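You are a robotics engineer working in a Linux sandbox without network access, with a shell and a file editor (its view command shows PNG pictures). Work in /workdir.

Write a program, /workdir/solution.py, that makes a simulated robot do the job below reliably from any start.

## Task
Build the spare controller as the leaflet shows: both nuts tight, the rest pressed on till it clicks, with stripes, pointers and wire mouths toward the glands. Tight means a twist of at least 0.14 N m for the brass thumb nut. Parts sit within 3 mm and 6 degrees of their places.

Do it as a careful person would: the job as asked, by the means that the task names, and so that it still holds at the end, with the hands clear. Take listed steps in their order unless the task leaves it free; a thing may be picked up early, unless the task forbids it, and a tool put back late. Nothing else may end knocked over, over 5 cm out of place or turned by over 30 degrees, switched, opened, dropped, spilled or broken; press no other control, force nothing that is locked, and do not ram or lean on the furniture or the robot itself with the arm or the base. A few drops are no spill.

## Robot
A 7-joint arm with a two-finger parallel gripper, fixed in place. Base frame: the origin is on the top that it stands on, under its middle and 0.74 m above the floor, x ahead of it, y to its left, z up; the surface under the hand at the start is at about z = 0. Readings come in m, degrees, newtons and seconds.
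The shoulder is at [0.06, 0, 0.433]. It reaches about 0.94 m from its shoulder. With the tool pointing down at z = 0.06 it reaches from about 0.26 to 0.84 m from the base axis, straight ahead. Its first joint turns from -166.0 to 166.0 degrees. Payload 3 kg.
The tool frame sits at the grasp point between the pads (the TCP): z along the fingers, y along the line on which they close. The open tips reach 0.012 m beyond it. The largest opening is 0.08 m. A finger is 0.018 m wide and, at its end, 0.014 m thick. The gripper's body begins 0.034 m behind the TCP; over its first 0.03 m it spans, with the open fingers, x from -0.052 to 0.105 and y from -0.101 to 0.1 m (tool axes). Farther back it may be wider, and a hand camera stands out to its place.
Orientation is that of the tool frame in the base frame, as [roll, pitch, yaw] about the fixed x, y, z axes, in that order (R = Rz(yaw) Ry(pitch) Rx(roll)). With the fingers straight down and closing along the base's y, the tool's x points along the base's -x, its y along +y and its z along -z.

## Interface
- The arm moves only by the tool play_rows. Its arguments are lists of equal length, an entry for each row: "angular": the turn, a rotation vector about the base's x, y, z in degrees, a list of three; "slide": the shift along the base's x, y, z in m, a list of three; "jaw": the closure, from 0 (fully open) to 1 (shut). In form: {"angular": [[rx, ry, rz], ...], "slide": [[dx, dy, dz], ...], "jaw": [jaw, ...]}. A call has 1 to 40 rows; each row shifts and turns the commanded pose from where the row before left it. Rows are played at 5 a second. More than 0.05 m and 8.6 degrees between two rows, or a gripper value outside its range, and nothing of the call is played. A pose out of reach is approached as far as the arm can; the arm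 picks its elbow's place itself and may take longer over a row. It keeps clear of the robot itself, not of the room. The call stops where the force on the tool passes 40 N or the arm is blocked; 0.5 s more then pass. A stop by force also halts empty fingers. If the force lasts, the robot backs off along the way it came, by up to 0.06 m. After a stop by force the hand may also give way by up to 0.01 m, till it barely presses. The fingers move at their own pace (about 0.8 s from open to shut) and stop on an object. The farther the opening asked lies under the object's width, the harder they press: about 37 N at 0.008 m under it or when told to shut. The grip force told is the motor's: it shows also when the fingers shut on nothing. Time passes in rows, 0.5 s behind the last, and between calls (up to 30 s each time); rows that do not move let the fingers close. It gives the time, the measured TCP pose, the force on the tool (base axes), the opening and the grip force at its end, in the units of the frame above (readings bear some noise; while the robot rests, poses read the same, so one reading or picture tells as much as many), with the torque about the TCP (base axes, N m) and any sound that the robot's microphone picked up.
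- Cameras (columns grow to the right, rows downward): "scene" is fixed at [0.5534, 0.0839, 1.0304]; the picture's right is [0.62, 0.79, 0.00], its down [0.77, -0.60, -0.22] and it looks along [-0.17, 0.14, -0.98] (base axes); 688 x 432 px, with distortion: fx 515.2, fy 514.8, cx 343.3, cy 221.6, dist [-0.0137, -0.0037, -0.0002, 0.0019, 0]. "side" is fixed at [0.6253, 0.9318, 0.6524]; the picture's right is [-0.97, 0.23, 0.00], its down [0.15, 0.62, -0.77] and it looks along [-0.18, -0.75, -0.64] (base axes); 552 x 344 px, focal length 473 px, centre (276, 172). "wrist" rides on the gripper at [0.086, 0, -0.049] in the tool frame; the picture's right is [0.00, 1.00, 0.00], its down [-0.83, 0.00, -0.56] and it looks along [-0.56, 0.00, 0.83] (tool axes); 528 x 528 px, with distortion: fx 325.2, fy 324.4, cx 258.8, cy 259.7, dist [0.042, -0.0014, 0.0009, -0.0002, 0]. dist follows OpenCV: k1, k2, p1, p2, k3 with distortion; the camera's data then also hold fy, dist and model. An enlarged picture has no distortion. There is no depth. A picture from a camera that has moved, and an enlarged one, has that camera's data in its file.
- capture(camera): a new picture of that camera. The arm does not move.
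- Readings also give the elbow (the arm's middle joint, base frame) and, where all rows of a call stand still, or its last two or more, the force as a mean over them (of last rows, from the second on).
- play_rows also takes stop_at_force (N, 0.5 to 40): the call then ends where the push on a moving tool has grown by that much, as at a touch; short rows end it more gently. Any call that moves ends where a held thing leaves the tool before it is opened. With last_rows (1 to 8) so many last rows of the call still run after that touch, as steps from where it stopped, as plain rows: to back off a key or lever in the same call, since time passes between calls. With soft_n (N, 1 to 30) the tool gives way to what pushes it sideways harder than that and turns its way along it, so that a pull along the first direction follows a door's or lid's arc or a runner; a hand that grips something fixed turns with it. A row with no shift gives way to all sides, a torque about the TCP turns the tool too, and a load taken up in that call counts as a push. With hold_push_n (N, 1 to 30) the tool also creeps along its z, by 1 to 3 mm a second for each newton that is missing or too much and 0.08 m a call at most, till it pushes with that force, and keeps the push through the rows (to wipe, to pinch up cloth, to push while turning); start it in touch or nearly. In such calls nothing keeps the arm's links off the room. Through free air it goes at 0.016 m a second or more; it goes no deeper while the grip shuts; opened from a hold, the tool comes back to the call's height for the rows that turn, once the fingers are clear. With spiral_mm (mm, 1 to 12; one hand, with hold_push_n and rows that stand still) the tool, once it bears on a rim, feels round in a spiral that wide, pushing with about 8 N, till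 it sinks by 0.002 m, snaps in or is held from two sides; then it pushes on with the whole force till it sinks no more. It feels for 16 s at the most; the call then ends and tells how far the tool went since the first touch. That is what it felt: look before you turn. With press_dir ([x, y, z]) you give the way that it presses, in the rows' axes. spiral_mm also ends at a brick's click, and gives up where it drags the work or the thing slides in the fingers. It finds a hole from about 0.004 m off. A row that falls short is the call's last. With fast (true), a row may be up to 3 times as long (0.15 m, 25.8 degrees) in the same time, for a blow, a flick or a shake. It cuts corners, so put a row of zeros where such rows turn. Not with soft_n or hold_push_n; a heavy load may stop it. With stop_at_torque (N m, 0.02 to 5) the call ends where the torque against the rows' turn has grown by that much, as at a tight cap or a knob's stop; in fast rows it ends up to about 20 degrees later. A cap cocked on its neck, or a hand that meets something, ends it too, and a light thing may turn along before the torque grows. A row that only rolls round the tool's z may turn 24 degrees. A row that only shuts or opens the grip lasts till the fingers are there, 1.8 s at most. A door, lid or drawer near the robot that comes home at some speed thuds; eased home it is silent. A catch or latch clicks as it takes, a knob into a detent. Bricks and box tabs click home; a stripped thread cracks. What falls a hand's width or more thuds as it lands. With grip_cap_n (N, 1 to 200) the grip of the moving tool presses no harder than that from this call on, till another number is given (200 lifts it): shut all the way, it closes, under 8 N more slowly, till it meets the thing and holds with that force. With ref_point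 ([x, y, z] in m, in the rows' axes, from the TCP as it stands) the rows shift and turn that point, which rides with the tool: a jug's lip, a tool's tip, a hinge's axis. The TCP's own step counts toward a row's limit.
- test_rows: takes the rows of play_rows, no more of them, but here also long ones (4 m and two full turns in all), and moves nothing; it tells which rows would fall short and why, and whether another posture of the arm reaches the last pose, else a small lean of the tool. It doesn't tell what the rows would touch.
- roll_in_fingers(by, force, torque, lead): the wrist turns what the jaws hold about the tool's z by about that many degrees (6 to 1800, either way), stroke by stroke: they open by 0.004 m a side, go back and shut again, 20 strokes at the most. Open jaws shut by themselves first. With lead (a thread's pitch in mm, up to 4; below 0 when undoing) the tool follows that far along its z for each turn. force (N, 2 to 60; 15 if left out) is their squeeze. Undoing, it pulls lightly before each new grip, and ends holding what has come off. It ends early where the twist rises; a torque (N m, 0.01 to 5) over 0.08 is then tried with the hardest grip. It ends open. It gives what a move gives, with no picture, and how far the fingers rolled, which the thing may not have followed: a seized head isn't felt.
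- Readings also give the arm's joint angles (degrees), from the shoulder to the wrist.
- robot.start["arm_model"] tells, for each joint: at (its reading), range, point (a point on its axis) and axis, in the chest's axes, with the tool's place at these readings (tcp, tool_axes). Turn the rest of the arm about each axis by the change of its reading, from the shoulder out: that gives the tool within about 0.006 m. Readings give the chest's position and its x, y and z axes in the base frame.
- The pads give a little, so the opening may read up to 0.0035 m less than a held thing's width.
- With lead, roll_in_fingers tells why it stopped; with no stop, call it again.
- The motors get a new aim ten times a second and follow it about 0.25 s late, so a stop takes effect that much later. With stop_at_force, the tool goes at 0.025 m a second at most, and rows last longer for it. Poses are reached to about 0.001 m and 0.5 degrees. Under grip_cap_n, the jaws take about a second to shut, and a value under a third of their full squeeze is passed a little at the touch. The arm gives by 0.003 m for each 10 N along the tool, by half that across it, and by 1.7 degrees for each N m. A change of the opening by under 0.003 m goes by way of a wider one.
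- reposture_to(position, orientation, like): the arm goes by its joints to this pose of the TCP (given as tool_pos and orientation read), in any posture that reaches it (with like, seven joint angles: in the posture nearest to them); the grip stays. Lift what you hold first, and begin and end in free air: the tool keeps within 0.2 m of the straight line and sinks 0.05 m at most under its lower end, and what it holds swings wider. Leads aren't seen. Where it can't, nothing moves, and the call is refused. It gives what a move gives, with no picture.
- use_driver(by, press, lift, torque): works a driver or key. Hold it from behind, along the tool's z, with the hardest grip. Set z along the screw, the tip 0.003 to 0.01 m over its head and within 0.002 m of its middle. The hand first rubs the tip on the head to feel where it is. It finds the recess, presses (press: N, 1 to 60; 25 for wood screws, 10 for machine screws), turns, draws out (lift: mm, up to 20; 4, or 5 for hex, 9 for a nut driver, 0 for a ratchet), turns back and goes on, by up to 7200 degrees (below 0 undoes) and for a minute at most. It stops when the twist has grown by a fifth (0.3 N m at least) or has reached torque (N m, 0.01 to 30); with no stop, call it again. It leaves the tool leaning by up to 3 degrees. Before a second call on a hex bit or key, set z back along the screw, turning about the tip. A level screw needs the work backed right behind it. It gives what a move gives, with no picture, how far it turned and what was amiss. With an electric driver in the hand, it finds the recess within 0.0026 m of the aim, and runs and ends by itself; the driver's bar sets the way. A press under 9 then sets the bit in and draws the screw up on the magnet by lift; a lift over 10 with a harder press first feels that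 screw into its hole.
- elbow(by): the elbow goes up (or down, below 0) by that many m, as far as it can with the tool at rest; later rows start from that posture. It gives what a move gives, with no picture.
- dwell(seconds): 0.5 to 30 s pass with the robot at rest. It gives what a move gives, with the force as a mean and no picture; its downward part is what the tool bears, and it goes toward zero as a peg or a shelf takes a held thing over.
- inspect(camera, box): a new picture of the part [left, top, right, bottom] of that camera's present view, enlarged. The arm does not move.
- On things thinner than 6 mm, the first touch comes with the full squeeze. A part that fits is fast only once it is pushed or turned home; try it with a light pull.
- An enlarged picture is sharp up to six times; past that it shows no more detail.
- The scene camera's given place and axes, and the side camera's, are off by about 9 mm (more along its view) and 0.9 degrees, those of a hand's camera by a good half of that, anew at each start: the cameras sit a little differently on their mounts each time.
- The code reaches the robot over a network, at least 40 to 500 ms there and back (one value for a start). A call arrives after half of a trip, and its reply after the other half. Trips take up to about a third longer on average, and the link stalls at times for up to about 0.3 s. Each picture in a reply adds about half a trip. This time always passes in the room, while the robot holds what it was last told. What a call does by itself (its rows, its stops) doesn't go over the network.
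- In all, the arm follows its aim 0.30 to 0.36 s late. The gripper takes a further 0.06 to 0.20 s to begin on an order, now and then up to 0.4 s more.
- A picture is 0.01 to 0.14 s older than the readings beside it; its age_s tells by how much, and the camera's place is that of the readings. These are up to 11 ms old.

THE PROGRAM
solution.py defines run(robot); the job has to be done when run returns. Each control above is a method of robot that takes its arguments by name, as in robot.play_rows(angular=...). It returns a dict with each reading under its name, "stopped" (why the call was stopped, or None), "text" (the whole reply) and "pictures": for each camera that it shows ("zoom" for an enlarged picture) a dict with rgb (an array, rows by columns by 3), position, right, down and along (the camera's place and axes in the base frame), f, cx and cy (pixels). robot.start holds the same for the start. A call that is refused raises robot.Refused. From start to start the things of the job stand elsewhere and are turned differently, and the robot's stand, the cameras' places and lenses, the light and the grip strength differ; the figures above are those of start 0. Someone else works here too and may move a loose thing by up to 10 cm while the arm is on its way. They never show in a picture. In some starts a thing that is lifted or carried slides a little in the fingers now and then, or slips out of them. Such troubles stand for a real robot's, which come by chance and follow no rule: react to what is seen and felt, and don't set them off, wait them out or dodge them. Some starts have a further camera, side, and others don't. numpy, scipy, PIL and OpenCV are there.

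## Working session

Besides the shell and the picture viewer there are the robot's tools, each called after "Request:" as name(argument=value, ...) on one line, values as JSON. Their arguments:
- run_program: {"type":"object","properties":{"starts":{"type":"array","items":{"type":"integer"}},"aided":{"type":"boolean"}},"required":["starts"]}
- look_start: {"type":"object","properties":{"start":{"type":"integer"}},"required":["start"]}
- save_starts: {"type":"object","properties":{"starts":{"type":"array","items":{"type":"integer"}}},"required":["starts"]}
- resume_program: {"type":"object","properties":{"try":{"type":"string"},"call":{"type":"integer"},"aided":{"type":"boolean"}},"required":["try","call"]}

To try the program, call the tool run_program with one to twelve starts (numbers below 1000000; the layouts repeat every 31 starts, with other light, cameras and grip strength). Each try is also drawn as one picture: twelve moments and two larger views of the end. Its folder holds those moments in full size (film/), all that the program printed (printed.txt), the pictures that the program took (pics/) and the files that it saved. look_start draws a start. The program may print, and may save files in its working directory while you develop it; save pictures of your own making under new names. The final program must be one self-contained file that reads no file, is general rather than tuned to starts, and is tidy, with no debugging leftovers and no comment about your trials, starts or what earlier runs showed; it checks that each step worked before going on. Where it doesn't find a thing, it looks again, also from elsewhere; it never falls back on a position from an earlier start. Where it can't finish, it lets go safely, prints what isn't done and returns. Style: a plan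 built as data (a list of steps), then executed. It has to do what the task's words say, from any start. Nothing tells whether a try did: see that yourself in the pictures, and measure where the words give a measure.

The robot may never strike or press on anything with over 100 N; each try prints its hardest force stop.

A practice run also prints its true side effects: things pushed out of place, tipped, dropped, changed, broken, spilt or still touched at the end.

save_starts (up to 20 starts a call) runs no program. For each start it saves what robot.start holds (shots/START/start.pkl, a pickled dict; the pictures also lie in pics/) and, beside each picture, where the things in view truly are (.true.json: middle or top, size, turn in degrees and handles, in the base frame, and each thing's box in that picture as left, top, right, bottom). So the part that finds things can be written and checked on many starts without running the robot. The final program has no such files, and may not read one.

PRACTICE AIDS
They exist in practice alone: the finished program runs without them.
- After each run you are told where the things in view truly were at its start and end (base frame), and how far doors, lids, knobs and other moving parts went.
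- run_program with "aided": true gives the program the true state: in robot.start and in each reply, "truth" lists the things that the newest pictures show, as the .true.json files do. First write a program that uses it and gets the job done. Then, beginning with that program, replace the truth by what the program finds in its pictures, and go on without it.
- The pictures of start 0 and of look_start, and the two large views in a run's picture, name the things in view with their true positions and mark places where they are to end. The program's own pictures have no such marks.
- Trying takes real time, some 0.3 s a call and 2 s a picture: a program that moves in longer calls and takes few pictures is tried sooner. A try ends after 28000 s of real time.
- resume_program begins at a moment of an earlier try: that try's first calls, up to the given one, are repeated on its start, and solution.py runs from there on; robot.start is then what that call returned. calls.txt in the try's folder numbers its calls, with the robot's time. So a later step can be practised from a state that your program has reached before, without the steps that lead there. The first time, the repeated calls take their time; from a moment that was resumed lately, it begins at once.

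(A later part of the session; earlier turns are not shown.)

View /tmp/p.png

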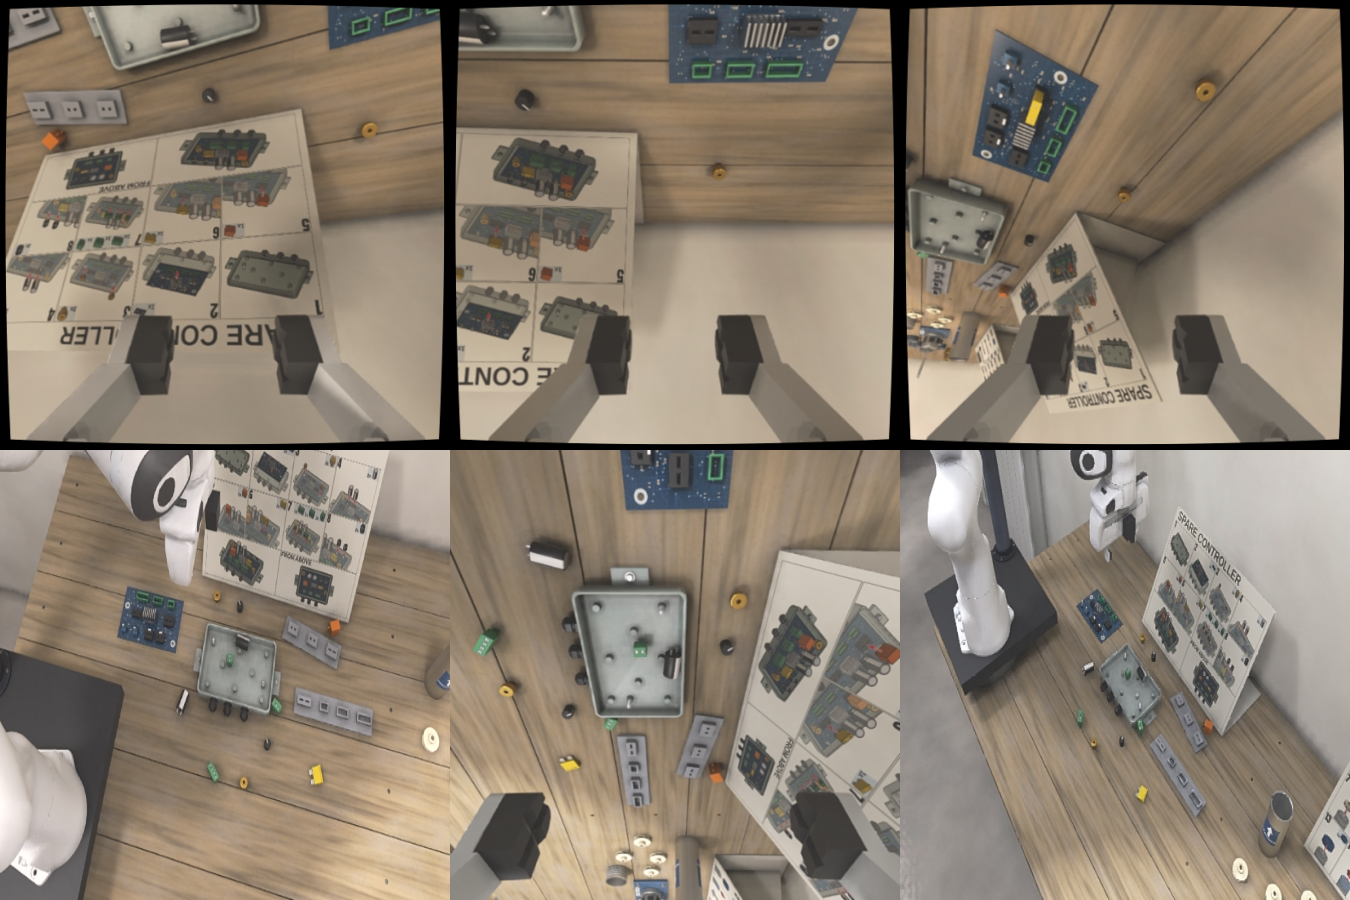

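```bash
cd /workdir; ls; wc -l src/*.py; cat mk; cat src/01_geom.py src/02_models.py
```

```text
dev
mk
pics
res
runs
shots
solution.py
src
start0
tab.py
   212 src/01_geom.py
   123 src/02_models.py
   178 src/03_view.py
    64 src/04_world.py
    72 src/05_kinematics.py
   120 src/06_arm.py
   316 src/07_colour.py
   309 src/08_scene.py
   194 src/09_grasps.py
   201 src/10_skills.py
   126 src/11_plan.py
  1915 total
#!/bin/sh
cat src/*.py "$@" > solution.py
import functools
import itertools
from types import SimpleNamespace

import cv2
import numpy as np
from scipy.optimize import least_squares
from scipy.spatial.transform import Rotation

# ---------------------------------------------------------------- geometry
# Lengths are in mm and angles in degrees. A pose is a 4 x 4 matrix.

X, Y, Z = np.eye(3)


def unit(v):
    return v / np.maximum(np.linalg.norm(v, axis=-1, keepdims=True), 1e-12)


def shift(*xyz):
    pose = np.eye(4)
    pose[:3, 3] = np.hstack(xyz)
    return pose


def turn(rotvec):
    pose = np.eye(4)
    pose[:3, :3] = cv2.Rodrigues(np.radians(np.asarray(rotvec, float)))[0]
    return pose


def inverse(pose):
    return np.linalg.inv(pose)


def apply(pose, points):
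    return np.asarray(points) @ pose[:3, :3].T + pose[:3, 3]


def nudged(pose, twist):
    """The pose shifted by twist[:3] and turned about its own origin by twist[3:]."""
    moved = turn(twist[3:]) @ pose
    moved[:3, 3] = pose[:3, 3] + twist[:3]
    return moved


def twist_between(a, b):
    """The twist with which nudged() takes pose a to pose b."""
    rotvec = Rotation.from_matrix(b[:3, :3] @ a[:3, :3].T).as_rotvec(degrees=True)
    return np.r_[b[:3, 3] - a[:3, 3], rotvec]


def gap(a, b):
    """The distance and the angle between two poses."""
    twist = twist_between(a, b)
    return np.linalg.norm(twist[:3]), np.linalg.norm(twist[3:])


def angle(u, v):
    return np.degrees(np.arccos(np.clip(unit(u) @ unit(v), -1, 1)))


def heading(v):
    return np.degrees(np.arctan2(v[1], v[0]))


def flat(x, y, yaw, z=0.0):
    return shift(x, y, z) @ turn(Z * yaw)


class Solid:
    """A convex prism: an anticlockwise outline drawn from z0 to z1, then placed."""

    def __init__(self, outline, z0, z1, paint, place=None, taper=1.0, bevel=0.0):
        outline = np.asarray(outline, float)
        count, middle = len(outline), outline.mean(0)
        low = np.c_[outline, np.full(count, z0)]
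        high = np.c_[middle + (outline - middle) * taper, np.full(count, z1)]
        self.corners = apply(np.eye(4) if place is None else place, np.r_[low, high])
        self.paint, self.bevel = paint, bevel
        self.shade = {"white": 1, "black": -1}.get(paint, 0) * (z1 - z0 < 0.1)  # of a mark against its face
        ring = [(i, (i + 1) % count) for i in range(count)]
        self.faces = [[i, j, j + count, i + count] for i, j in ring]
        self.faces += [list(range(count))[::-1], list(range(count, 2 * count))]
        a, b, c = (self.corners[[face[k] for face in self.faces]] for k in range(3))
        self.normals = unit(np.cross(b - a, c - b))
        self.offsets = (self.normals * a).sum(1)
        # Each edge: its two corners, then the two faces that meet in it.
        self.edges = np.array([edge for i, j in ring for edge in (
            (i, j, i, count), (i + count, j + count, i, count + 1), (j, j + count, i, j))])


def oblong(x, y, width, depth, radius=0.0):
    signs = np.array([(1, 1), (-1, 1), (-1, -1), (1, -1)])
    corners = (x, y) + signs * (width / 2 - radius, depth / 2 - radius)
    if not radius:
        return corners
    arcs = np.radians(90 * np.arange(4)[:, None] + np.linspace(0, 90, 5))
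    return (corners[:, None] + radius * np.stack([np.cos(arcs), np.sin(arcs)], -1)).reshape(-1, 2)


def circle(x, y, diameter, sides=24):
    around = np.radians(np.arange(sides) * 360 / sides)
    return (x, y) + diameter / 2 * np.c_[np.cos(around), np.sin(around)]


def block(x, y, width, depth, z0, z1, paint, **more):
    return Solid(oblong(x, y, width, depth), z0, z1, paint, **more)


def post(x, y, diameter, z0, z1, paint, sides=24, **more):
    return Solid(circle(x, y, diameter, sides), z0, z1, paint, **more)


def mark(outline, z, paint, place=None):
    """A flat patch on a face."""
    return Solid(outline, z - 0.01, z + 0.03, paint, place)


class Shape:
    """A thing made of solids, with sample points on its edges and faces, that far apart."""

    def __init__(self, solids, spacing=1.0):
        self.solids, self.spacing = solids, spacing
        self.corners = np.concatenate([s.corners for s in solids])
        self.low, self.high = self.corners.min(0), self.corners.max(0)
        self.middle = (self.low + self.high) / 2
        self.radius = np.linalg.norm(self.corners - self.middle, axis=1).max()
        self.middles = np.array([s.corners.mean(0) for s in solids])
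        self.radii = np.array([np.linalg.norm(s.corners - s.corners.mean(0), axis=1).max() for s in solids])

    def distance(self, points, most=1e3, paint=None):
        """A lower bound of each point's distance (in the shape's frame), told up to most."""
        distances = np.full(len(points), float(most))
        close = np.flatnonzero(np.abs(points - self.middle).max(1, initial=0) < self.radius + most)
        points = points[close]
        for solid in self.solids:
            if paint in (None, solid.paint):
                boxed = (points > solid.corners.min(0) - most) & (points < solid.corners.max(0) + most)
                near = np.flatnonzero(boxed.all(1))
                outside = (points[near] @ solid.normals.T - solid.offsets).max(1)
                distances[close[near]] = np.minimum(distances[close[near]], outside)
        return distances

    def hides(self, points, eye):
        """Which of the points (in the shape's frame) it hides from the eye."""
        hidden, rays = np.zeros(len(points), bool), eye - points
        lengths, offs = np.linalg.norm(rays, axis=1), eye - self.middles
        passes = (offs ** 2).sum(1, keepdims=True) - (offs @ rays.T / lengths) ** 2 < self.radii[:, None] ** 2
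        for solid, passing in zip(self.solids, passes):
            near = np.flatnonzero(passing & ~hidden)
            if len(near):
                room, rate = solid.offsets[:, None] - solid.normals @ points[near].T, solid.normals @ rays[near].T
                reached = room / np.where(np.abs(rate) < 1e-9, 1e-9, rate)
                enter = np.where(rate <= -1e-9, reached, 0).max(0)
                leave = np.where(rate > -1e-9, reached, 1).min(0)
                hidden[near] = (leave - enter) * lengths[near] > 0.02
        return hidden

    def edges(self):
        """Samples along the edges, less those where two solids of one paint lie flush."""
        ends = np.concatenate([s.corners[s.edges[:, :2]] for s in self.solids])
        sides = np.concatenate([s.normals[s.edges[:, 2:]] for s in self.solids])
        owners = [s for s in self.solids for _ in s.edges]
        lengths = np.linalg.norm(ends[:, 1] - ends[:, 0], axis=1)
        sharp = (sides[:, 0] * sides[:, 1]).sum(1) < 0.8
        counts = np.diff(np.round(np.r_[0, np.cumsum(lengths * (lengths > 0.1))] / self.spacing)).astype(int)
        edge = np.repeat(np.arange(len(counts)), counts)
        part_way = np.concatenate([(np.arange(n) + 1) / (n + 1) for n in counts])
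        points = ends[edge, 0] + (ends[edge, 1] - ends[edge, 0]) * part_way[:, None]
        paints = np.array([s.paint for s in owners])[edge]
        keep = np.ones(len(edge), bool)
        for paint in set(paints):
            own = np.flatnonzero((paints == paint) & sharp[edge])
            a, b = 0.3 * sides[edge[own]].transpose(1, 0, 2)
            before, behind, beyond = (self.distance(points[own] + by, 1, paint) < 0 for by in (a - b, b - a, a + b))
            keep[own] = ~((before != behind) & ~beyond)
        edge = edge[keep]
        return SimpleNamespace(points=points[keep], tangents=unit(ends[edge, 1] - ends[edge, 0]), sides=sides[edge],
                               sharp=sharp[edge], bevels=np.array([s.bevel for s in owners])[edge],
                               shades=np.array([s.shade for s in owners])[edge])

    def edges_seen(self, eye):
        """The visible edge samples: their places, tangents, ways outward across the view and shades."""
        edges = self.edges
        sight = unit(eye - edges.points)
        facing = np.einsum("nkj,nj->nk", edges.sides, sight) > 0
        outline = facing[:, 0] != facing[:, 1]
        across = np.cross(edges.tangents, sight)
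        seen = (outline | facing.all(1) & edges.sharp) & (np.linalg.norm(across, axis=1) > 0.25)
        points, outward, across = edges.points[seen], edges.sides[seen].sum(1), unit(across[seen])
        sideways = np.where(edges.shades[seen, None], edges.sides[seen, 0], outward)
        across *= np.where((across * sideways).sum(1) < 0, -1, 1)[:, None]
        clear = ~self.hides(points + 0.12 * unit(outward), eye)
        rounding = np.where(outline[seen, None], across, unit(outward)) - outward
        points = points + (edges.bevels * edges.sharp)[seen, None] * rounding
        return points[clear], edges.tangents[seen][clear], across[clear], edges.shades[seen][clear]

    @functools.cache
    def skin(self, spacing):
        """Samples spread evenly over the open faces, with their normals and paints."""
        fans = [(s.corners[[face[0], b, c]], normal, s.paint) for s in self.solids
                for face, normal in zip(s.faces, s.normals) for b, c in zip(face[1:], face[2:])]
        corners, normals, paints = map(np.array, zip(*fans))
        areas = np.linalg.norm(np.cross(corners[:, 1] - corners[:, 0], corners[:, 2] - corners[:, 0]), axis=1) / 2
        fan = np.searchsorted(np.cumsum(areas), np.arange(0.5 * spacing ** 2, areas.sum(), spacing ** 2))
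        shares = np.arange(1, len(fan) + 1)[:, None] * (0.7548777, 0.5698403) % 1
        shares = np.where(shares.sum(1, keepdims=True) > 1, 1 - shares, shares)
        points = corners[fan, 0] + np.einsum("nk,nkj->nj", shares, corners[fan, 1:] - corners[fan, :1])
        free = self.distance(points + 0.015 * normals[fan], 1) > 0
        return SimpleNamespace(points=points[free], normals=normals[fan][free], paints=paints[fan][free])


# ---------------------------------------------------------------- the things of the job
# Case and board share a frame: x along the long side, the glands toward -y.
# A part's origin is where it bears on its seat, with z up and its marked side toward -y.

FRONT = turn(X * 90)  # stands an outline up, facing -y
PIN = 7.4  # the length of pins, blades and plug feet
FLOOR, RIM, WALL = 8.0, 25.5, 65.0  # the case's inner level, its height, and half its depth
POST = 16.0  # the board's level in the case
STUDS = ((-72, 36), (72, -14))
SOCKET = 10.0  # the sockets' level on the board
WAY = 7.62  # the plugs' pitch


def pair(x, y, apart, width, depth, z, paint):
    return [mark(oblong(x + side * apart, y, width, depth), z, paint) for side in (-1, 1)]


def pins(apart, width, depth, paint):
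    return [block(side * apart, 0, width, depth, -PIN, 0, paint) for side in (-1, 1)]


def case_solids():
    outer, inner = oblong(0, 0, 191.7, 129.8, 9.2), oblong(0, 0, 185.2, 123.2, 6.7)
    solids = [Solid([outer[k - 1], outer[k], inner[k], inner[k - 1]], 3, RIM, "pale") for k in range(len(outer))]
    solids.append(Solid(inner, 3, FLOOR, "pale"))
    for x, y in STUDS + ((-72, -42), (72, -42), (72, 42), (0, 36), (0, -36), (40, 0), (-40, 0)):
        solids.append(post(x, y, 11, FLOOR, POST - 0.2, "pale", 16, taper=0.8))
    solids += [post(x, y, 5, POST - 1, 30.5, "steel", 12) for x, y in STUDS]
    for side in (-1, 1):
        solids += [block(105 * side, 0, 22, 43.4, 0, 4.3, "pale"), post(107.4 * side, 0, 8.7, 4, 9, "steel", 12)]
    return solids + [post(x, 13.7, 19, WALL - 1, WALL + 18.5, "black", 12, place=FRONT) for x in (-50, -12, 32)]


def board_solids():
    solids = [block(0, 0, 166, 104, 0, 2, "blue")]
    for x, y in STUDS:
        solids += [mark(circle(x, y, 13.5), 2, "steel"), mark(circle(x, y, 6.6), 2.02, "any")]
    for x in (-36, -4):
        solids += [block(x, 32.7, 22, 17.6, 2, SOCKET, "black"), mark(oblong(x, 25.3, 8.1, 2.7), SOCKET, "white")]
        solids += pair(x, 33, 5, 4.9, 4.9, SOCKET, "black")
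    solids += [block(-52, -2.2, 25, 18.5, 2, SOCKET, "black")] + pair(-52, -2, 6, 8.7, 4.1, SOCKET, "black")
    solids += [block(38, -0.1, 30.6, 11.2, 2, SOCKET, "black")] + pair(38, 0, 8, 10.8, 4.2, SOCKET, "black")
    for x, ways in ((-50, 2), (-12, 3), (32, 4)):
        solids.append(block(x, -36, ways * WAY + 3.2, 13, 2, SOCKET, "green"))
        solids.append(mark(oblong(x, -36, ways * WAY - 0.6, 9.2), SOCKET, "any"))
    for x in (34, 66):
        solids += [block(x, 34, 12, 12, 2, 9.7, "blue"), post(x, 34, 5, 9.7, 20, "steel", 12)]
    return solids + [block(5 * fin, 1, 2, 18, 2, 26, "steel") for fin in range(-3, 4)]


def short_holder_solids():
    solids = [block(0, 0, 156, 48, 0, 5, "grey", bevel=1)]
    for x in (-55, 0):
        solids += [block(x, 0, 27, 22, 5, 14, "grey")] + pair(x, 0, 5, 4.2, 4.2, 14, "any")
    return solids + [block(55, 0, 30, 23, 5, 14, "grey")] + pair(55, 0, 6, 8.2, 3.5, 14, "any")


def long_holder_solids():
    solids = [block(0, 0, 204, 48, 0, 5, "grey", bevel=1), block(-78, 0, 35, 16, 5, 14, "grey")]
    for x, ways in ((-25.75, 2), (22.5, 3), (78.5, 4)):
        solids += [block(x, 0, ways * WAY + 7.1, 17, 5, 14, "grey"), mark(oblong(x, 0, ways * WAY + 0.9, 10), 14, "any")]
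    return solids + pair(-78, 0, 8, 10, 3.4, 14, "any")


def capacitor_solids():
    around = np.radians(np.linspace(-116, -64, 4))
    arc = np.c_[np.cos(around), np.sin(around)]
    stripe = Solid(np.r_[11.2 * arc, 9.2 * arc[[-1, 0]]], 0.9, 34.1, "white", bevel=0.3)
    body = post(0, 0, 21.8, 0, 34, "black", bevel=1, place=turn(Z * 7.5))
    return [body, stripe, mark(circle(0, 0, 17.2), 34, "steel")] + pins(5, 2, 2, "steel")


def plug_solids(ways):
    solids = [block(0, 0, ways * WAY + 0.7, 14, 0, 17, "green", bevel=0.6),
              block(0, 0, ways * WAY - 1.2, 8, -PIN, 0, "green")]
    for x in (np.arange(ways) - (ways - 1) / 2) * WAY:
        solids += [mark(circle(x, 0.7, 5.4, 16), 17, "steel"), mark(oblong(x, 7.3, 5.1, 5.1), 7, "black", FRONT)]
    return solids


class Kind:
    """A sort of thing: its shape and chief paint, and for a part the size of its body.

    alike is the least turn about z after which it looks the same, bulk what the hand keeps clear of,
    handle the middle and size of what the pads bear on, and entry how far it goes into or onto its seat."""

    def __init__(self, name, solids, paint, size=None, alike=360, is_round=False, spacing=0.8, bulk=None,
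                 handle=None, entry=PIN):
        self.name, self.paint, self.size, self.alike, self.is_round = name, paint, size, alike, is_round
        self.shape, self.bulk, self.entry = Shape(solids, spacing), bulk or solids, entry
        self.centre = Z * size[2] / 2 if size else self.shape.middle
        self.handle = np.array(handle or (self.centre, size or 3 * [0]), float)
        self.pins = self.shape.corners[self.shape.corners[:, 2] < -1]


CASE = Kind("case", case_solids(), "pale", spacing=2.0)
CASE_BLOCK = Shape([Solid(oblong(0, 0, 191.7, 129.8, 9.2), 3, RIM, "not wood"), block(0, 0, 232, 43.4, 0, 4.3, "not wood")]
                   + [post(x, 13.7, 19, WALL - 1, WALL + 17, "not wood", 8, place=FRONT) for x in (-50, -12, 32)])
BOARD = Kind("circuit board", board_solids(), "blue", spacing=1.5, handle=((0, 1, 14), (32, 18, 24)), entry=14.5)
SHORT_HOLDER = Kind("short holder", short_holder_solids(), "grey", spacing=1.5)
LONG_HOLDER = Kind("long holder", long_holder_solids(), "grey", spacing=1.5)
LEAFLET = Kind("leaflet", [block(0, 151, 422, 302, -1, 0, "not wood", place=turn(X * 61))], "not wood", spacing=5.0,
               bulk=[block(0, 100 + 0.277 * z, 426, 200 - 0.554 * z, 0, z + 7, "any") for z in range(0, 264, 7)]
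               + [block(0, 680, 3000, 1000, 0, 1000, "any")])  # with the wall behind it
PLATE = Kind("robot's plate", [block(5, 32, 310, 364, 0, 100, "not wood")], "not wood")

CAPACITOR = Kind("capacitor", capacitor_solids(), "black", (22, 22, 34), is_round=True)
RELAY = Kind("relay", [block(0, 0, 24, 18, 0, 25, "orange", bevel=0.7)] + pins(6, 6, 1.4, "brass"),
             "orange", (24, 18, 25), alike=180)
FUSE = Kind("fuse", [block(0, 0, 28, 8.2, 0, 18, "yellow", bevel=0.6), block(0, 0, 29.2, 9.2, 18, 21, "yellow", bevel=0.5)]
            + pins(8, 8, 1.4, "steel"), "yellow", (29.2, 9.2, 21), alike=180, handle=((0, 0, 19.5), (29.2, 9.2, 3)))
PLUGS = {ways: Kind(f"{ways}-way plug", plug_solids(ways), "green", (ways * WAY + 0.7, 14, 17)) for ways in (2, 3, 4)}
KNOB = Kind("knob", [post(0, 0, 16.2, 0, 15.3, "black"), post(0, 0, 14.4, 14, 16.8, "black"),
                     mark(oblong(0, -3.6, 1.5, 7.3), 16.8, "white"), mark(oblong(0, 8.5, 1.5, 15), 8.2, "white", FRONT)],
            "black", (15.6, 15.6, 16.8), is_round=True, spacing=0.6, handle=((0, 0, 7.7), (16.2, 16.2, 15.3)), entry=9.5)
NUT = Kind("thumb nut", [post(0, 0, 11.7, 0, 9, "brass"), post(0, 0, 18.8, 9, 19, "brass", bevel=0.7),
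                         mark(circle(0, 0, 5.9), 19, "black")],
           "brass", (19, 19, 19), alike=0, is_round=True, handle=((0, 0, 14), (18.8, 18.8, 10)), entry=12.5)
PARTS = {CAPACITOR: 2, RELAY: 1, FUSE: 1, PLUGS[2]: 1, PLUGS[3]: 1, PLUGS[4]: 1, KNOB: 2, NUT: 2}
FLAT_THINGS = {BOARD: 70, LONG_HOLDER: 40, SHORT_HOLDER: 40}  # with the width of a patch of their paint
HOLDERS = {CAPACITOR: (SHORT_HOLDER, (-55, 0)), RELAY: (SHORT_HOLDER, (55,)), FUSE: (LONG_HOLDER, (-78,))}
```

```bash
cd /workdir; cat src/03_view.py src/04_world.py src/05_kinematics.py
```

```text
# ---------------------------------------------------------------- pictures and edge fitting

def camera_pose(picture):
    pose = shift(1000 * np.asarray(picture["position"]))
    axes = np.stack([picture[name] for name in ("right", "down", "along")], 1)
    pose[:3, :3] = Rotation.from_matrix(axes).as_matrix()
    return pose


class View:
    """One picture without distortion, taken from that tool pose by a camera on that mount."""

    def __init__(self, picture, tool, mount):
        self.rgb, self.focus = picture["rgb"], float(picture["f"])
        self.centre = np.array([picture["cx"], picture["cy"]], float)
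        self.size = np.array(self.rgb.shape[1::-1])
        self.usable = np.full(self.rgb.shape[:2], 255, np.uint8)
        self.lens = np.array([[self.focus, 0, self.centre[0]], [0, self.focus, self.centre[1]], Z])
        if "dist" in picture:
            real = self.lens.copy()
            real[1, 1] = picture.get("fy", self.focus)
            self.rgb, self.usable = (cv2.undistort(image, real, np.asarray(picture["dist"], float), None, self.lens)
                                     for image in (self.rgb, self.usable))
        self.usable = cv2.erode(self.usable // 255, np.ones((7, 7), np.uint8), borderValue=0)
        self.tool, self.pose = tool, tool @ mount
        self.paint_odds = self.range = None

    @property
    def eye(self):
        return self.pose[:3, 3]

    def project(self, points):
        seen = (points - self.eye) @ self.pose[:3, :3]
        return self.centre + self.focus * seen[..., :2] / np.maximum(seen[..., 2:], 1.0)

    def rays(self, pixels):
        pixels = (np.asarray(pixels, float) - self.centre) / self.focus
        return unit(np.concatenate([pixels, np.ones_like(pixels[..., :1])], -1) @ self.pose[:3, :3].T)

    def on_level(self, pixels, z):
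        rays = self.rays(pixels)
        return self.eye + rays * (z - self.eye[2]) / np.minimum(rays[..., 2:], -1e-3)

    def read(self, image, points):
        """An image's values where the points appear; those beyond it get its border's."""
        columns, rows = np.moveaxis(np.clip(self.project(points) + 0.5, 0, self.size - 1).astype(int), -1, 0)
        return image[rows, columns]

    def shows(self, points):
        return self.read(self.usable, points) > 0

    def covered(self, solids, pose, grown=0):
        """The pixels that these solids cover, and so many more around them."""
        mask = np.zeros_like(self.usable)
        for solid in solids:
            corners = apply(pose, solid.corners)
            if ((corners - self.eye) @ self.pose[:3, 2]).max() > 0:
                outline = np.clip(self.project(corners), -2e4, 2e4).round().astype(np.int32)
                cv2.fillConvexPoly(mask, cv2.convexHull(outline), 1)
        return cv2.dilate(mask, np.ones((2 * round(grown) + 1,) * 2, np.uint8)) > 0

    def scale(self, point):
        """Pixels for each mm at that point."""
        return self.focus / max((point - self.eye) @ self.pose[:3, 2], 1.0)

    def blurred(self, sigma):
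        return self.blur_level(max(0, round(2 * np.log2(max(sigma, 0.1) / 0.7))))

    @functools.lru_cache(12)
    def blur_level(self, level):
        return cv2.GaussianBlur(self.rgb.astype(np.float32), (0, 0), 0.7 * 2 ** (level / 2))


def sample(image, pixels):
    """The image's values at a two-dimensional array of pixel places."""
    return cv2.remap(image, pixels.astype(np.float32), None, cv2.INTER_LINEAR, borderMode=cv2.BORDER_REPLICATE)


CONTRASTS = np.array([[0.58, 2, 0], [0.58, -2, 2], [0.58, 0, -2]])  # a change of hue counts more than a shadow


class EdgeSearch:
    """The colour steps that a view shows beside the edges of a placed shape."""

    def __init__(self, view, shape, pose, reach, others=()):
        self.view = view
        points, tangents, across, shades = shape.edges_seen(apply(inverse(pose), view.eye))
        world = apply(pose, points)
        keep = view.shows(world)
        for other, place in others:
            back = inverse(place)
            keep &= ~other.hides(apply(back, world), apply(back, view.eye))
        self.points, world = points[keep], world[keep]
        self.across = across[keep] @ pose[:3, :3].T
        self.levels, self.strength = np.zeros((2, len(world), 1))
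        if not len(world):
            return
        scale = view.scale(world.mean(0))
        step = max(reach / 12, 0.7 / scale)
        count = int(np.ceil(reach / step)) + 2
        steps = step * np.arange(-count, count + 1)
        line = world[:, None] + self.across[:, None] * steps[:, None]
        along = (tangents[keep] @ pose[:3, :3].T)[:, None] * max(0.3, 1.5 / scale)
        image = view.blurred(0.6 * step * scale)
        colours = sum(sample(image, view.project(line + k * along)) for k in (-1, 0, 1)) / 3
        rise = np.linalg.norm((colours[:, 2:] - colours[:, :-2]) @ CONTRASTS, axis=2)
        contrast = (rise / (colours[:, 1:-1].mean(2) + 40))[:, 1:-1]
        before, here, after = rise[:, :-2], rise[:, 1:-1], rise[:, 2:]
        peak = (here > before) & (here >= after) & view.shows(line[:, 2:-2])
        peak &= (colours[:, 3:-1] - colours[:, 1:-3]).sum(2) * shades[keep, None] <= 0
        fraction = 0.5 * (before - after) / np.minimum(before - 2 * here + after, -1e-6)
        self.strength = peak * contrast ** 2 / (contrast ** 2 + 0.07 ** 2)
        self.strength *= np.sqrt(contrast / (contrast + 0.3))
        self.levels = (world * self.across).sum(1)[:, None] + steps[2:-2] + step * fraction * peak

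    def match(self, world, width):
        """For each sample at its present place: the way to the best step, and its weight."""
        misses = self.levels - (world * self.across).sum(1)[:, None]
        weights = self.strength / (1 + (misses / width) ** 2) ** 2
        best = np.arange(len(world)), weights.argmax(1)
        return misses[best], weights[best]

    def slopes(self, world, origin):
        """How the samples move across their edges under a twist about the origin."""
        return np.c_[self.across, np.radians(np.cross(world - origin, self.across))]


def fit_edges(shape, pose, views, reaches, spread=(5, 5, 5, 20, 20, 20), axes=None, others=()):
    """Refine a pose on the views' edges, within the spread (along the axes) of the guess.

    Each view may be shifted a little against the rest. Returns the pose and each edge sample's support."""
    axes = np.kron(np.eye(2), np.eye(3) if axes is None else axes)
    prior = axes @ np.diag(np.asarray(spread, float) ** -2) @ axes.T
    guess, supports, offsets = pose, [], np.zeros((len(views), 3))
    for reach in reaches:
        searches = [EdgeSearch(view, shape, shift(by) @ pose, reach, others) for view, by in zip(views, offsets)]
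        for width in reach * np.array([0.8, 0.6, 0.45, 0.35, 0.3]):
            stiffness = np.repeat([0.03 * len(search.points) / width ** 2 + 10 for search in searches], 3)
            normal = np.diag(np.r_[np.zeros(6), stiffness])
            normal[:6, :6] = prior
            pull, supports = np.r_[prior @ twist_between(pose, guess), -stiffness * offsets.ravel()], []
            for search, by, own in zip(searches, offsets, np.eye(len(views))):
                world = apply(pose, search.points) + by
                misses, weights = search.match(world, width)
                slopes = np.c_[search.slopes(world, pose[:3, 3]), np.kron(own, search.across)]
                normal += slopes.T * weights @ slopes / width ** 2
                pull += slopes.T @ (weights * misses) / width ** 2
                supports.append(weights)
            step = np.linalg.solve(normal, pull)
            pose, offsets = nudged(pose, step[:6]), offsets + step[6:].reshape(-1, 3)
    return pose, np.concatenate([[0.0], *supports])


def fit_mount(shape, pose, views, mount, nominal, reaches, spread):
    """Refine the hand camera's mount together with the pose of a thing that all views show."""
    prior, guess, support = np.diag(np.r_[spread, [8] * 3, [1] * 3].astype(float) ** -2), pose, 0.0
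    for reach in reaches:
        searches = [EdgeSearch(view, shape, pose, reach) for view in views]
        for width in reach * np.array([0.8, 0.6, 0.45, 0.35, 0.3]):
            normal, supports = prior.copy(), []
            pull = prior @ np.r_[twist_between(pose, guess), twist_between(mount, nominal)]
            for search in searches:
                view = search.view
                world = apply(view.pose @ inverse(view.tool @ mount) @ pose, search.points)
                misses, weights = search.match(world, width)
                slopes = np.c_[search.slopes(world, pose[:3, 3]),
                               -search.slopes(world, view.eye) @ np.kron(np.eye(2), view.tool[:3, :3])]
                normal += slopes.T * weights @ slopes / width ** 2
                pull += slopes.T @ (weights * misses) / width ** 2
                supports.append(weights)
            step = np.linalg.solve(normal, pull)
            pose, mount = nudged(pose, step[:6]), nudged(mount, step[6:])
        support = np.concatenate(supports).mean()
        for view in views:
            view.pose = view.tool @ mount
    return pose, mount, support


# ---------------------------------------------------------------- the hand and the room

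TIP = 12.3  # how far the fingers reach beyond the TCP
SIDEWAYS = np.eye(4)[:, [1, 2, 0, 3]]  # draws an outline in y and z along x
FINGER = Shape([block(0, 7, 18, 14, -6, TIP, "any"),
                Solid([(0, -36), (26, -36), (26, -23), (14, -6), (0, -6)], -10.5, 10.5, "any", SIDEWAYS)], 4)
PALM = Shape([block(0, 0, 48, 202, -50, -34, "any"), block(0, 0, 64, 204, -110, -46, "any"),
              block(-42, 0, 24, 30, -86, -48, "any"), post(0, 0, 110, -240, -110, "any", 8),
              Solid([(60, -72), (98, -47), (115, -70), (80, -100), (30, -100)][::-1], -25, 25, "any", FRONT)], 14)


def hull_points(shape):
    return np.r_[shape.corners, shape.edges.points, shape.skin(1.3 * shape.spacing).points]


FINGER_POINTS, PALM_POINTS = hull_points(FINGER), hull_points(PALM)


def finger_points(opening):
    one = FINGER_POINTS + Y * opening / 2
    return np.r_[one, one * (1, -1, 1)]


def carried(poses, points):
    """The points under each pose of a batch."""
    poses = np.asarray(poses, np.float32)
    return (poses[..., :3, :] @ np.float32(np.c_[points, np.ones(len(points))].T)).swapaxes(-1, -2)


def hand_points(opening):
    return np.r_[PALM_POINTS, finger_points(opening)]


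class Terrain:
    """The heights of placed solids over the table, in cells of 1 mm."""

    CORNER, CELLS = (-400, -1100), (2200, 1550)

    def __init__(self, placed, ground=0.0):
        self.heights, self.widened = np.zeros(self.CELLS, np.float32), {}
        outlines = [apply(pose, solid.corners) for solids, pose in placed for solid in solids]
        for corners in sorted(outlines, key=lambda corners: corners[:, 2].max()):
            hull = cv2.convexHull(np.round(16 * (corners[:, :2] - self.CORNER)).astype(np.int32))
            cv2.fillConvexPoly(self.heights, hull, float(corners[:, 2].max()), shift=4)
        self.heights = np.maximum(self.heights, ground, dtype=np.float32)

    def under(self, points, margin):
        """The least heights at these places that keep that margin from everything."""
        if margin not in self.widened:
            form = cv2.MORPH_ELLIPSE if margin < 7 else cv2.MORPH_RECT
            heights = cv2.dilate(self.heights, cv2.getStructuringElement(form, (2 * margin + 1,) * 2))
            self.widened[margin] = np.where(heights > 0, heights + margin, np.float32(0.8 if margin < 7 else margin))
        columns, rows = (np.clip(points[..., k] - (self.CORNER[k] - 0.5), 0, self.CELLS[1 - k] - 1).astype(np.int32) for k in (0, 1))
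        return self.widened[margin].take(rows * self.CELLS[1] + columns)

    def depth(self, points, margin):
        """How deep each set of points comes within that margin of anything; 0 if it stays clear."""
        return np.maximum(0, (self.under(points, margin) - points[..., 2]).max(-1))

    def sunk(self, poses, points, margin):
        """That depth for the same points under each pose of a batch."""
        return np.concatenate([self.depth(carried(some, points), margin) for some in np.array_split(poses, 1 + len(poses) // 200)])


# ---------------------------------------------------------------- kinematics

def pose_of(reading):
    pose = shift(1000 * np.asarray(reading["tool_pos"]))
    pose[:3, :3] = Rotation.from_euler("xyz", reading["orientation"], degrees=True).as_matrix()
    return pose


def pointing_down(camera_side, tilt=0.0):
    """The tool with its camera toward that heading and raised by the tilt."""
    return turn(Z * camera_side) @ turn(X * 180) @ turn(Y * tilt)


class Kinematics:
    """The arm's joints and tool poses, for whole batches at a time."""

    SPARE = 6  # kept from the ends of each joint's range

    def __init__(self, start):
        model, chest = start["arm_model"], 1000 * np.asarray(start["chest position"])
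        self.rest = np.asarray(model["at"], float)
        self.low, self.high = np.asarray(model["range"], float).T + [[self.SPARE], [-self.SPARE]]
        self.points = 1000 * np.asarray(model["point"]) + chest
        self.axes = unit(np.asarray(model["axis"], float))
        self.tool = shift(1000 * np.asarray(model["tcp"]) + chest)
        self.tool[:3, :3] = Rotation.from_matrix(np.transpose(model["tool_axes"])).as_matrix()

    def forward(self, joints):
        """The tool's poses, and a point on and the way of each joint's axis."""
        chain = np.tile(np.eye(4), (len(joints), 1, 1))
        points, axes = [], []
        for point, axis, by in zip(self.points, self.axes, np.radians(joints - self.rest).T):
            points.append(chain[:, :3, :3] @ point + chain[:, :3, 3])
            axes.append(chain[:, :3, :3] @ axis)
            cross, by = np.cross(np.eye(3), axis), by[:, None, None]
            step = np.tile(np.eye(4), (len(joints), 1, 1))
            step[:, :3, :3] += np.sin(by) * cross + (1 - np.cos(by)) * (cross @ cross)
            step[:, :3, 3] = point - step[:, :3, :3] @ point
            chain = chain @ step
        return chain @ self.tool, np.stack(points, 1), np.stack(axes, 1)

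    def follow(self, goals, joints, rounds=25):
        """Joints for the goals, found from those given, and whether each goal is reached."""
        goals, joints = np.asarray(goals), np.array(joints, float)
        upright = np.array([0, 0, 0.05, 0, 0.015, 0, 0])
        for _ in range(rounds):
            tools, points, axes = self.forward(joints)
            turns = Rotation.from_matrix(goals[:, :3, :3] @ tools[:, :3, :3].transpose(0, 2, 1))
            errors = np.c_[goals[:, :3, 3] - tools[:, :3, 3], 5 * turns.as_rotvec(degrees=True)]
            slopes = np.concatenate([np.radians(np.cross(axes, tools[:, None, :3, 3] - points)), 5 * axes], 2)
            excess = joints - np.clip(joints, self.low, self.high)
            stiffness = upright ** 2 + 4.0 * (excess != 0) + 1e-3 + 2e-5 * (errors ** 2).sum(1, keepdims=True)
            normal = slopes @ slopes.transpose(0, 2, 1) + stiffness[:, None] * np.eye(7)
            pull = slopes @ errors[..., None] - (upright ** 2 * joints + 4.0 * excess)[..., None]
            step = np.linalg.solve(normal, pull)[..., 0]
            joints += step * np.minimum(1, 25 / np.abs(step).max(1, keepdims=True, initial=1e-9))
        return joints, (np.linalg.norm(errors, axis=1) < 1.0) & (np.abs(excess).max(1) < 2)

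    def solve(self, goals):
        """A plain posture for each goal, and its strain (infinite if out of reach)."""
        goals = np.asarray(goals)
        bearing = heading(goals[:, :3, 3].T)
        seeds = np.tile([0.0, 35, 0, 115, 0, 30, 0], (len(goals), 1))
        middle = (self.low[6] + self.high[6]) / 2
        seeds[:, 0] = bearing
        seeds[:, 6] = (bearing - heading(goals[:, :3, 0].T) - middle) % 360 - 180 + middle
        joints, reached = self.follow(goals, seeds)
        room = np.minimum(joints - self.low, self.high - joints)
        strain = np.maximum(0, 1 - room / 12).sum(1) + np.abs(joints[:, 2]) / 20 + np.abs(joints[:, 4]) / 90
        return joints, np.where(reached & (np.abs(joints[:, 2]) < 40), strain, np.inf)
```

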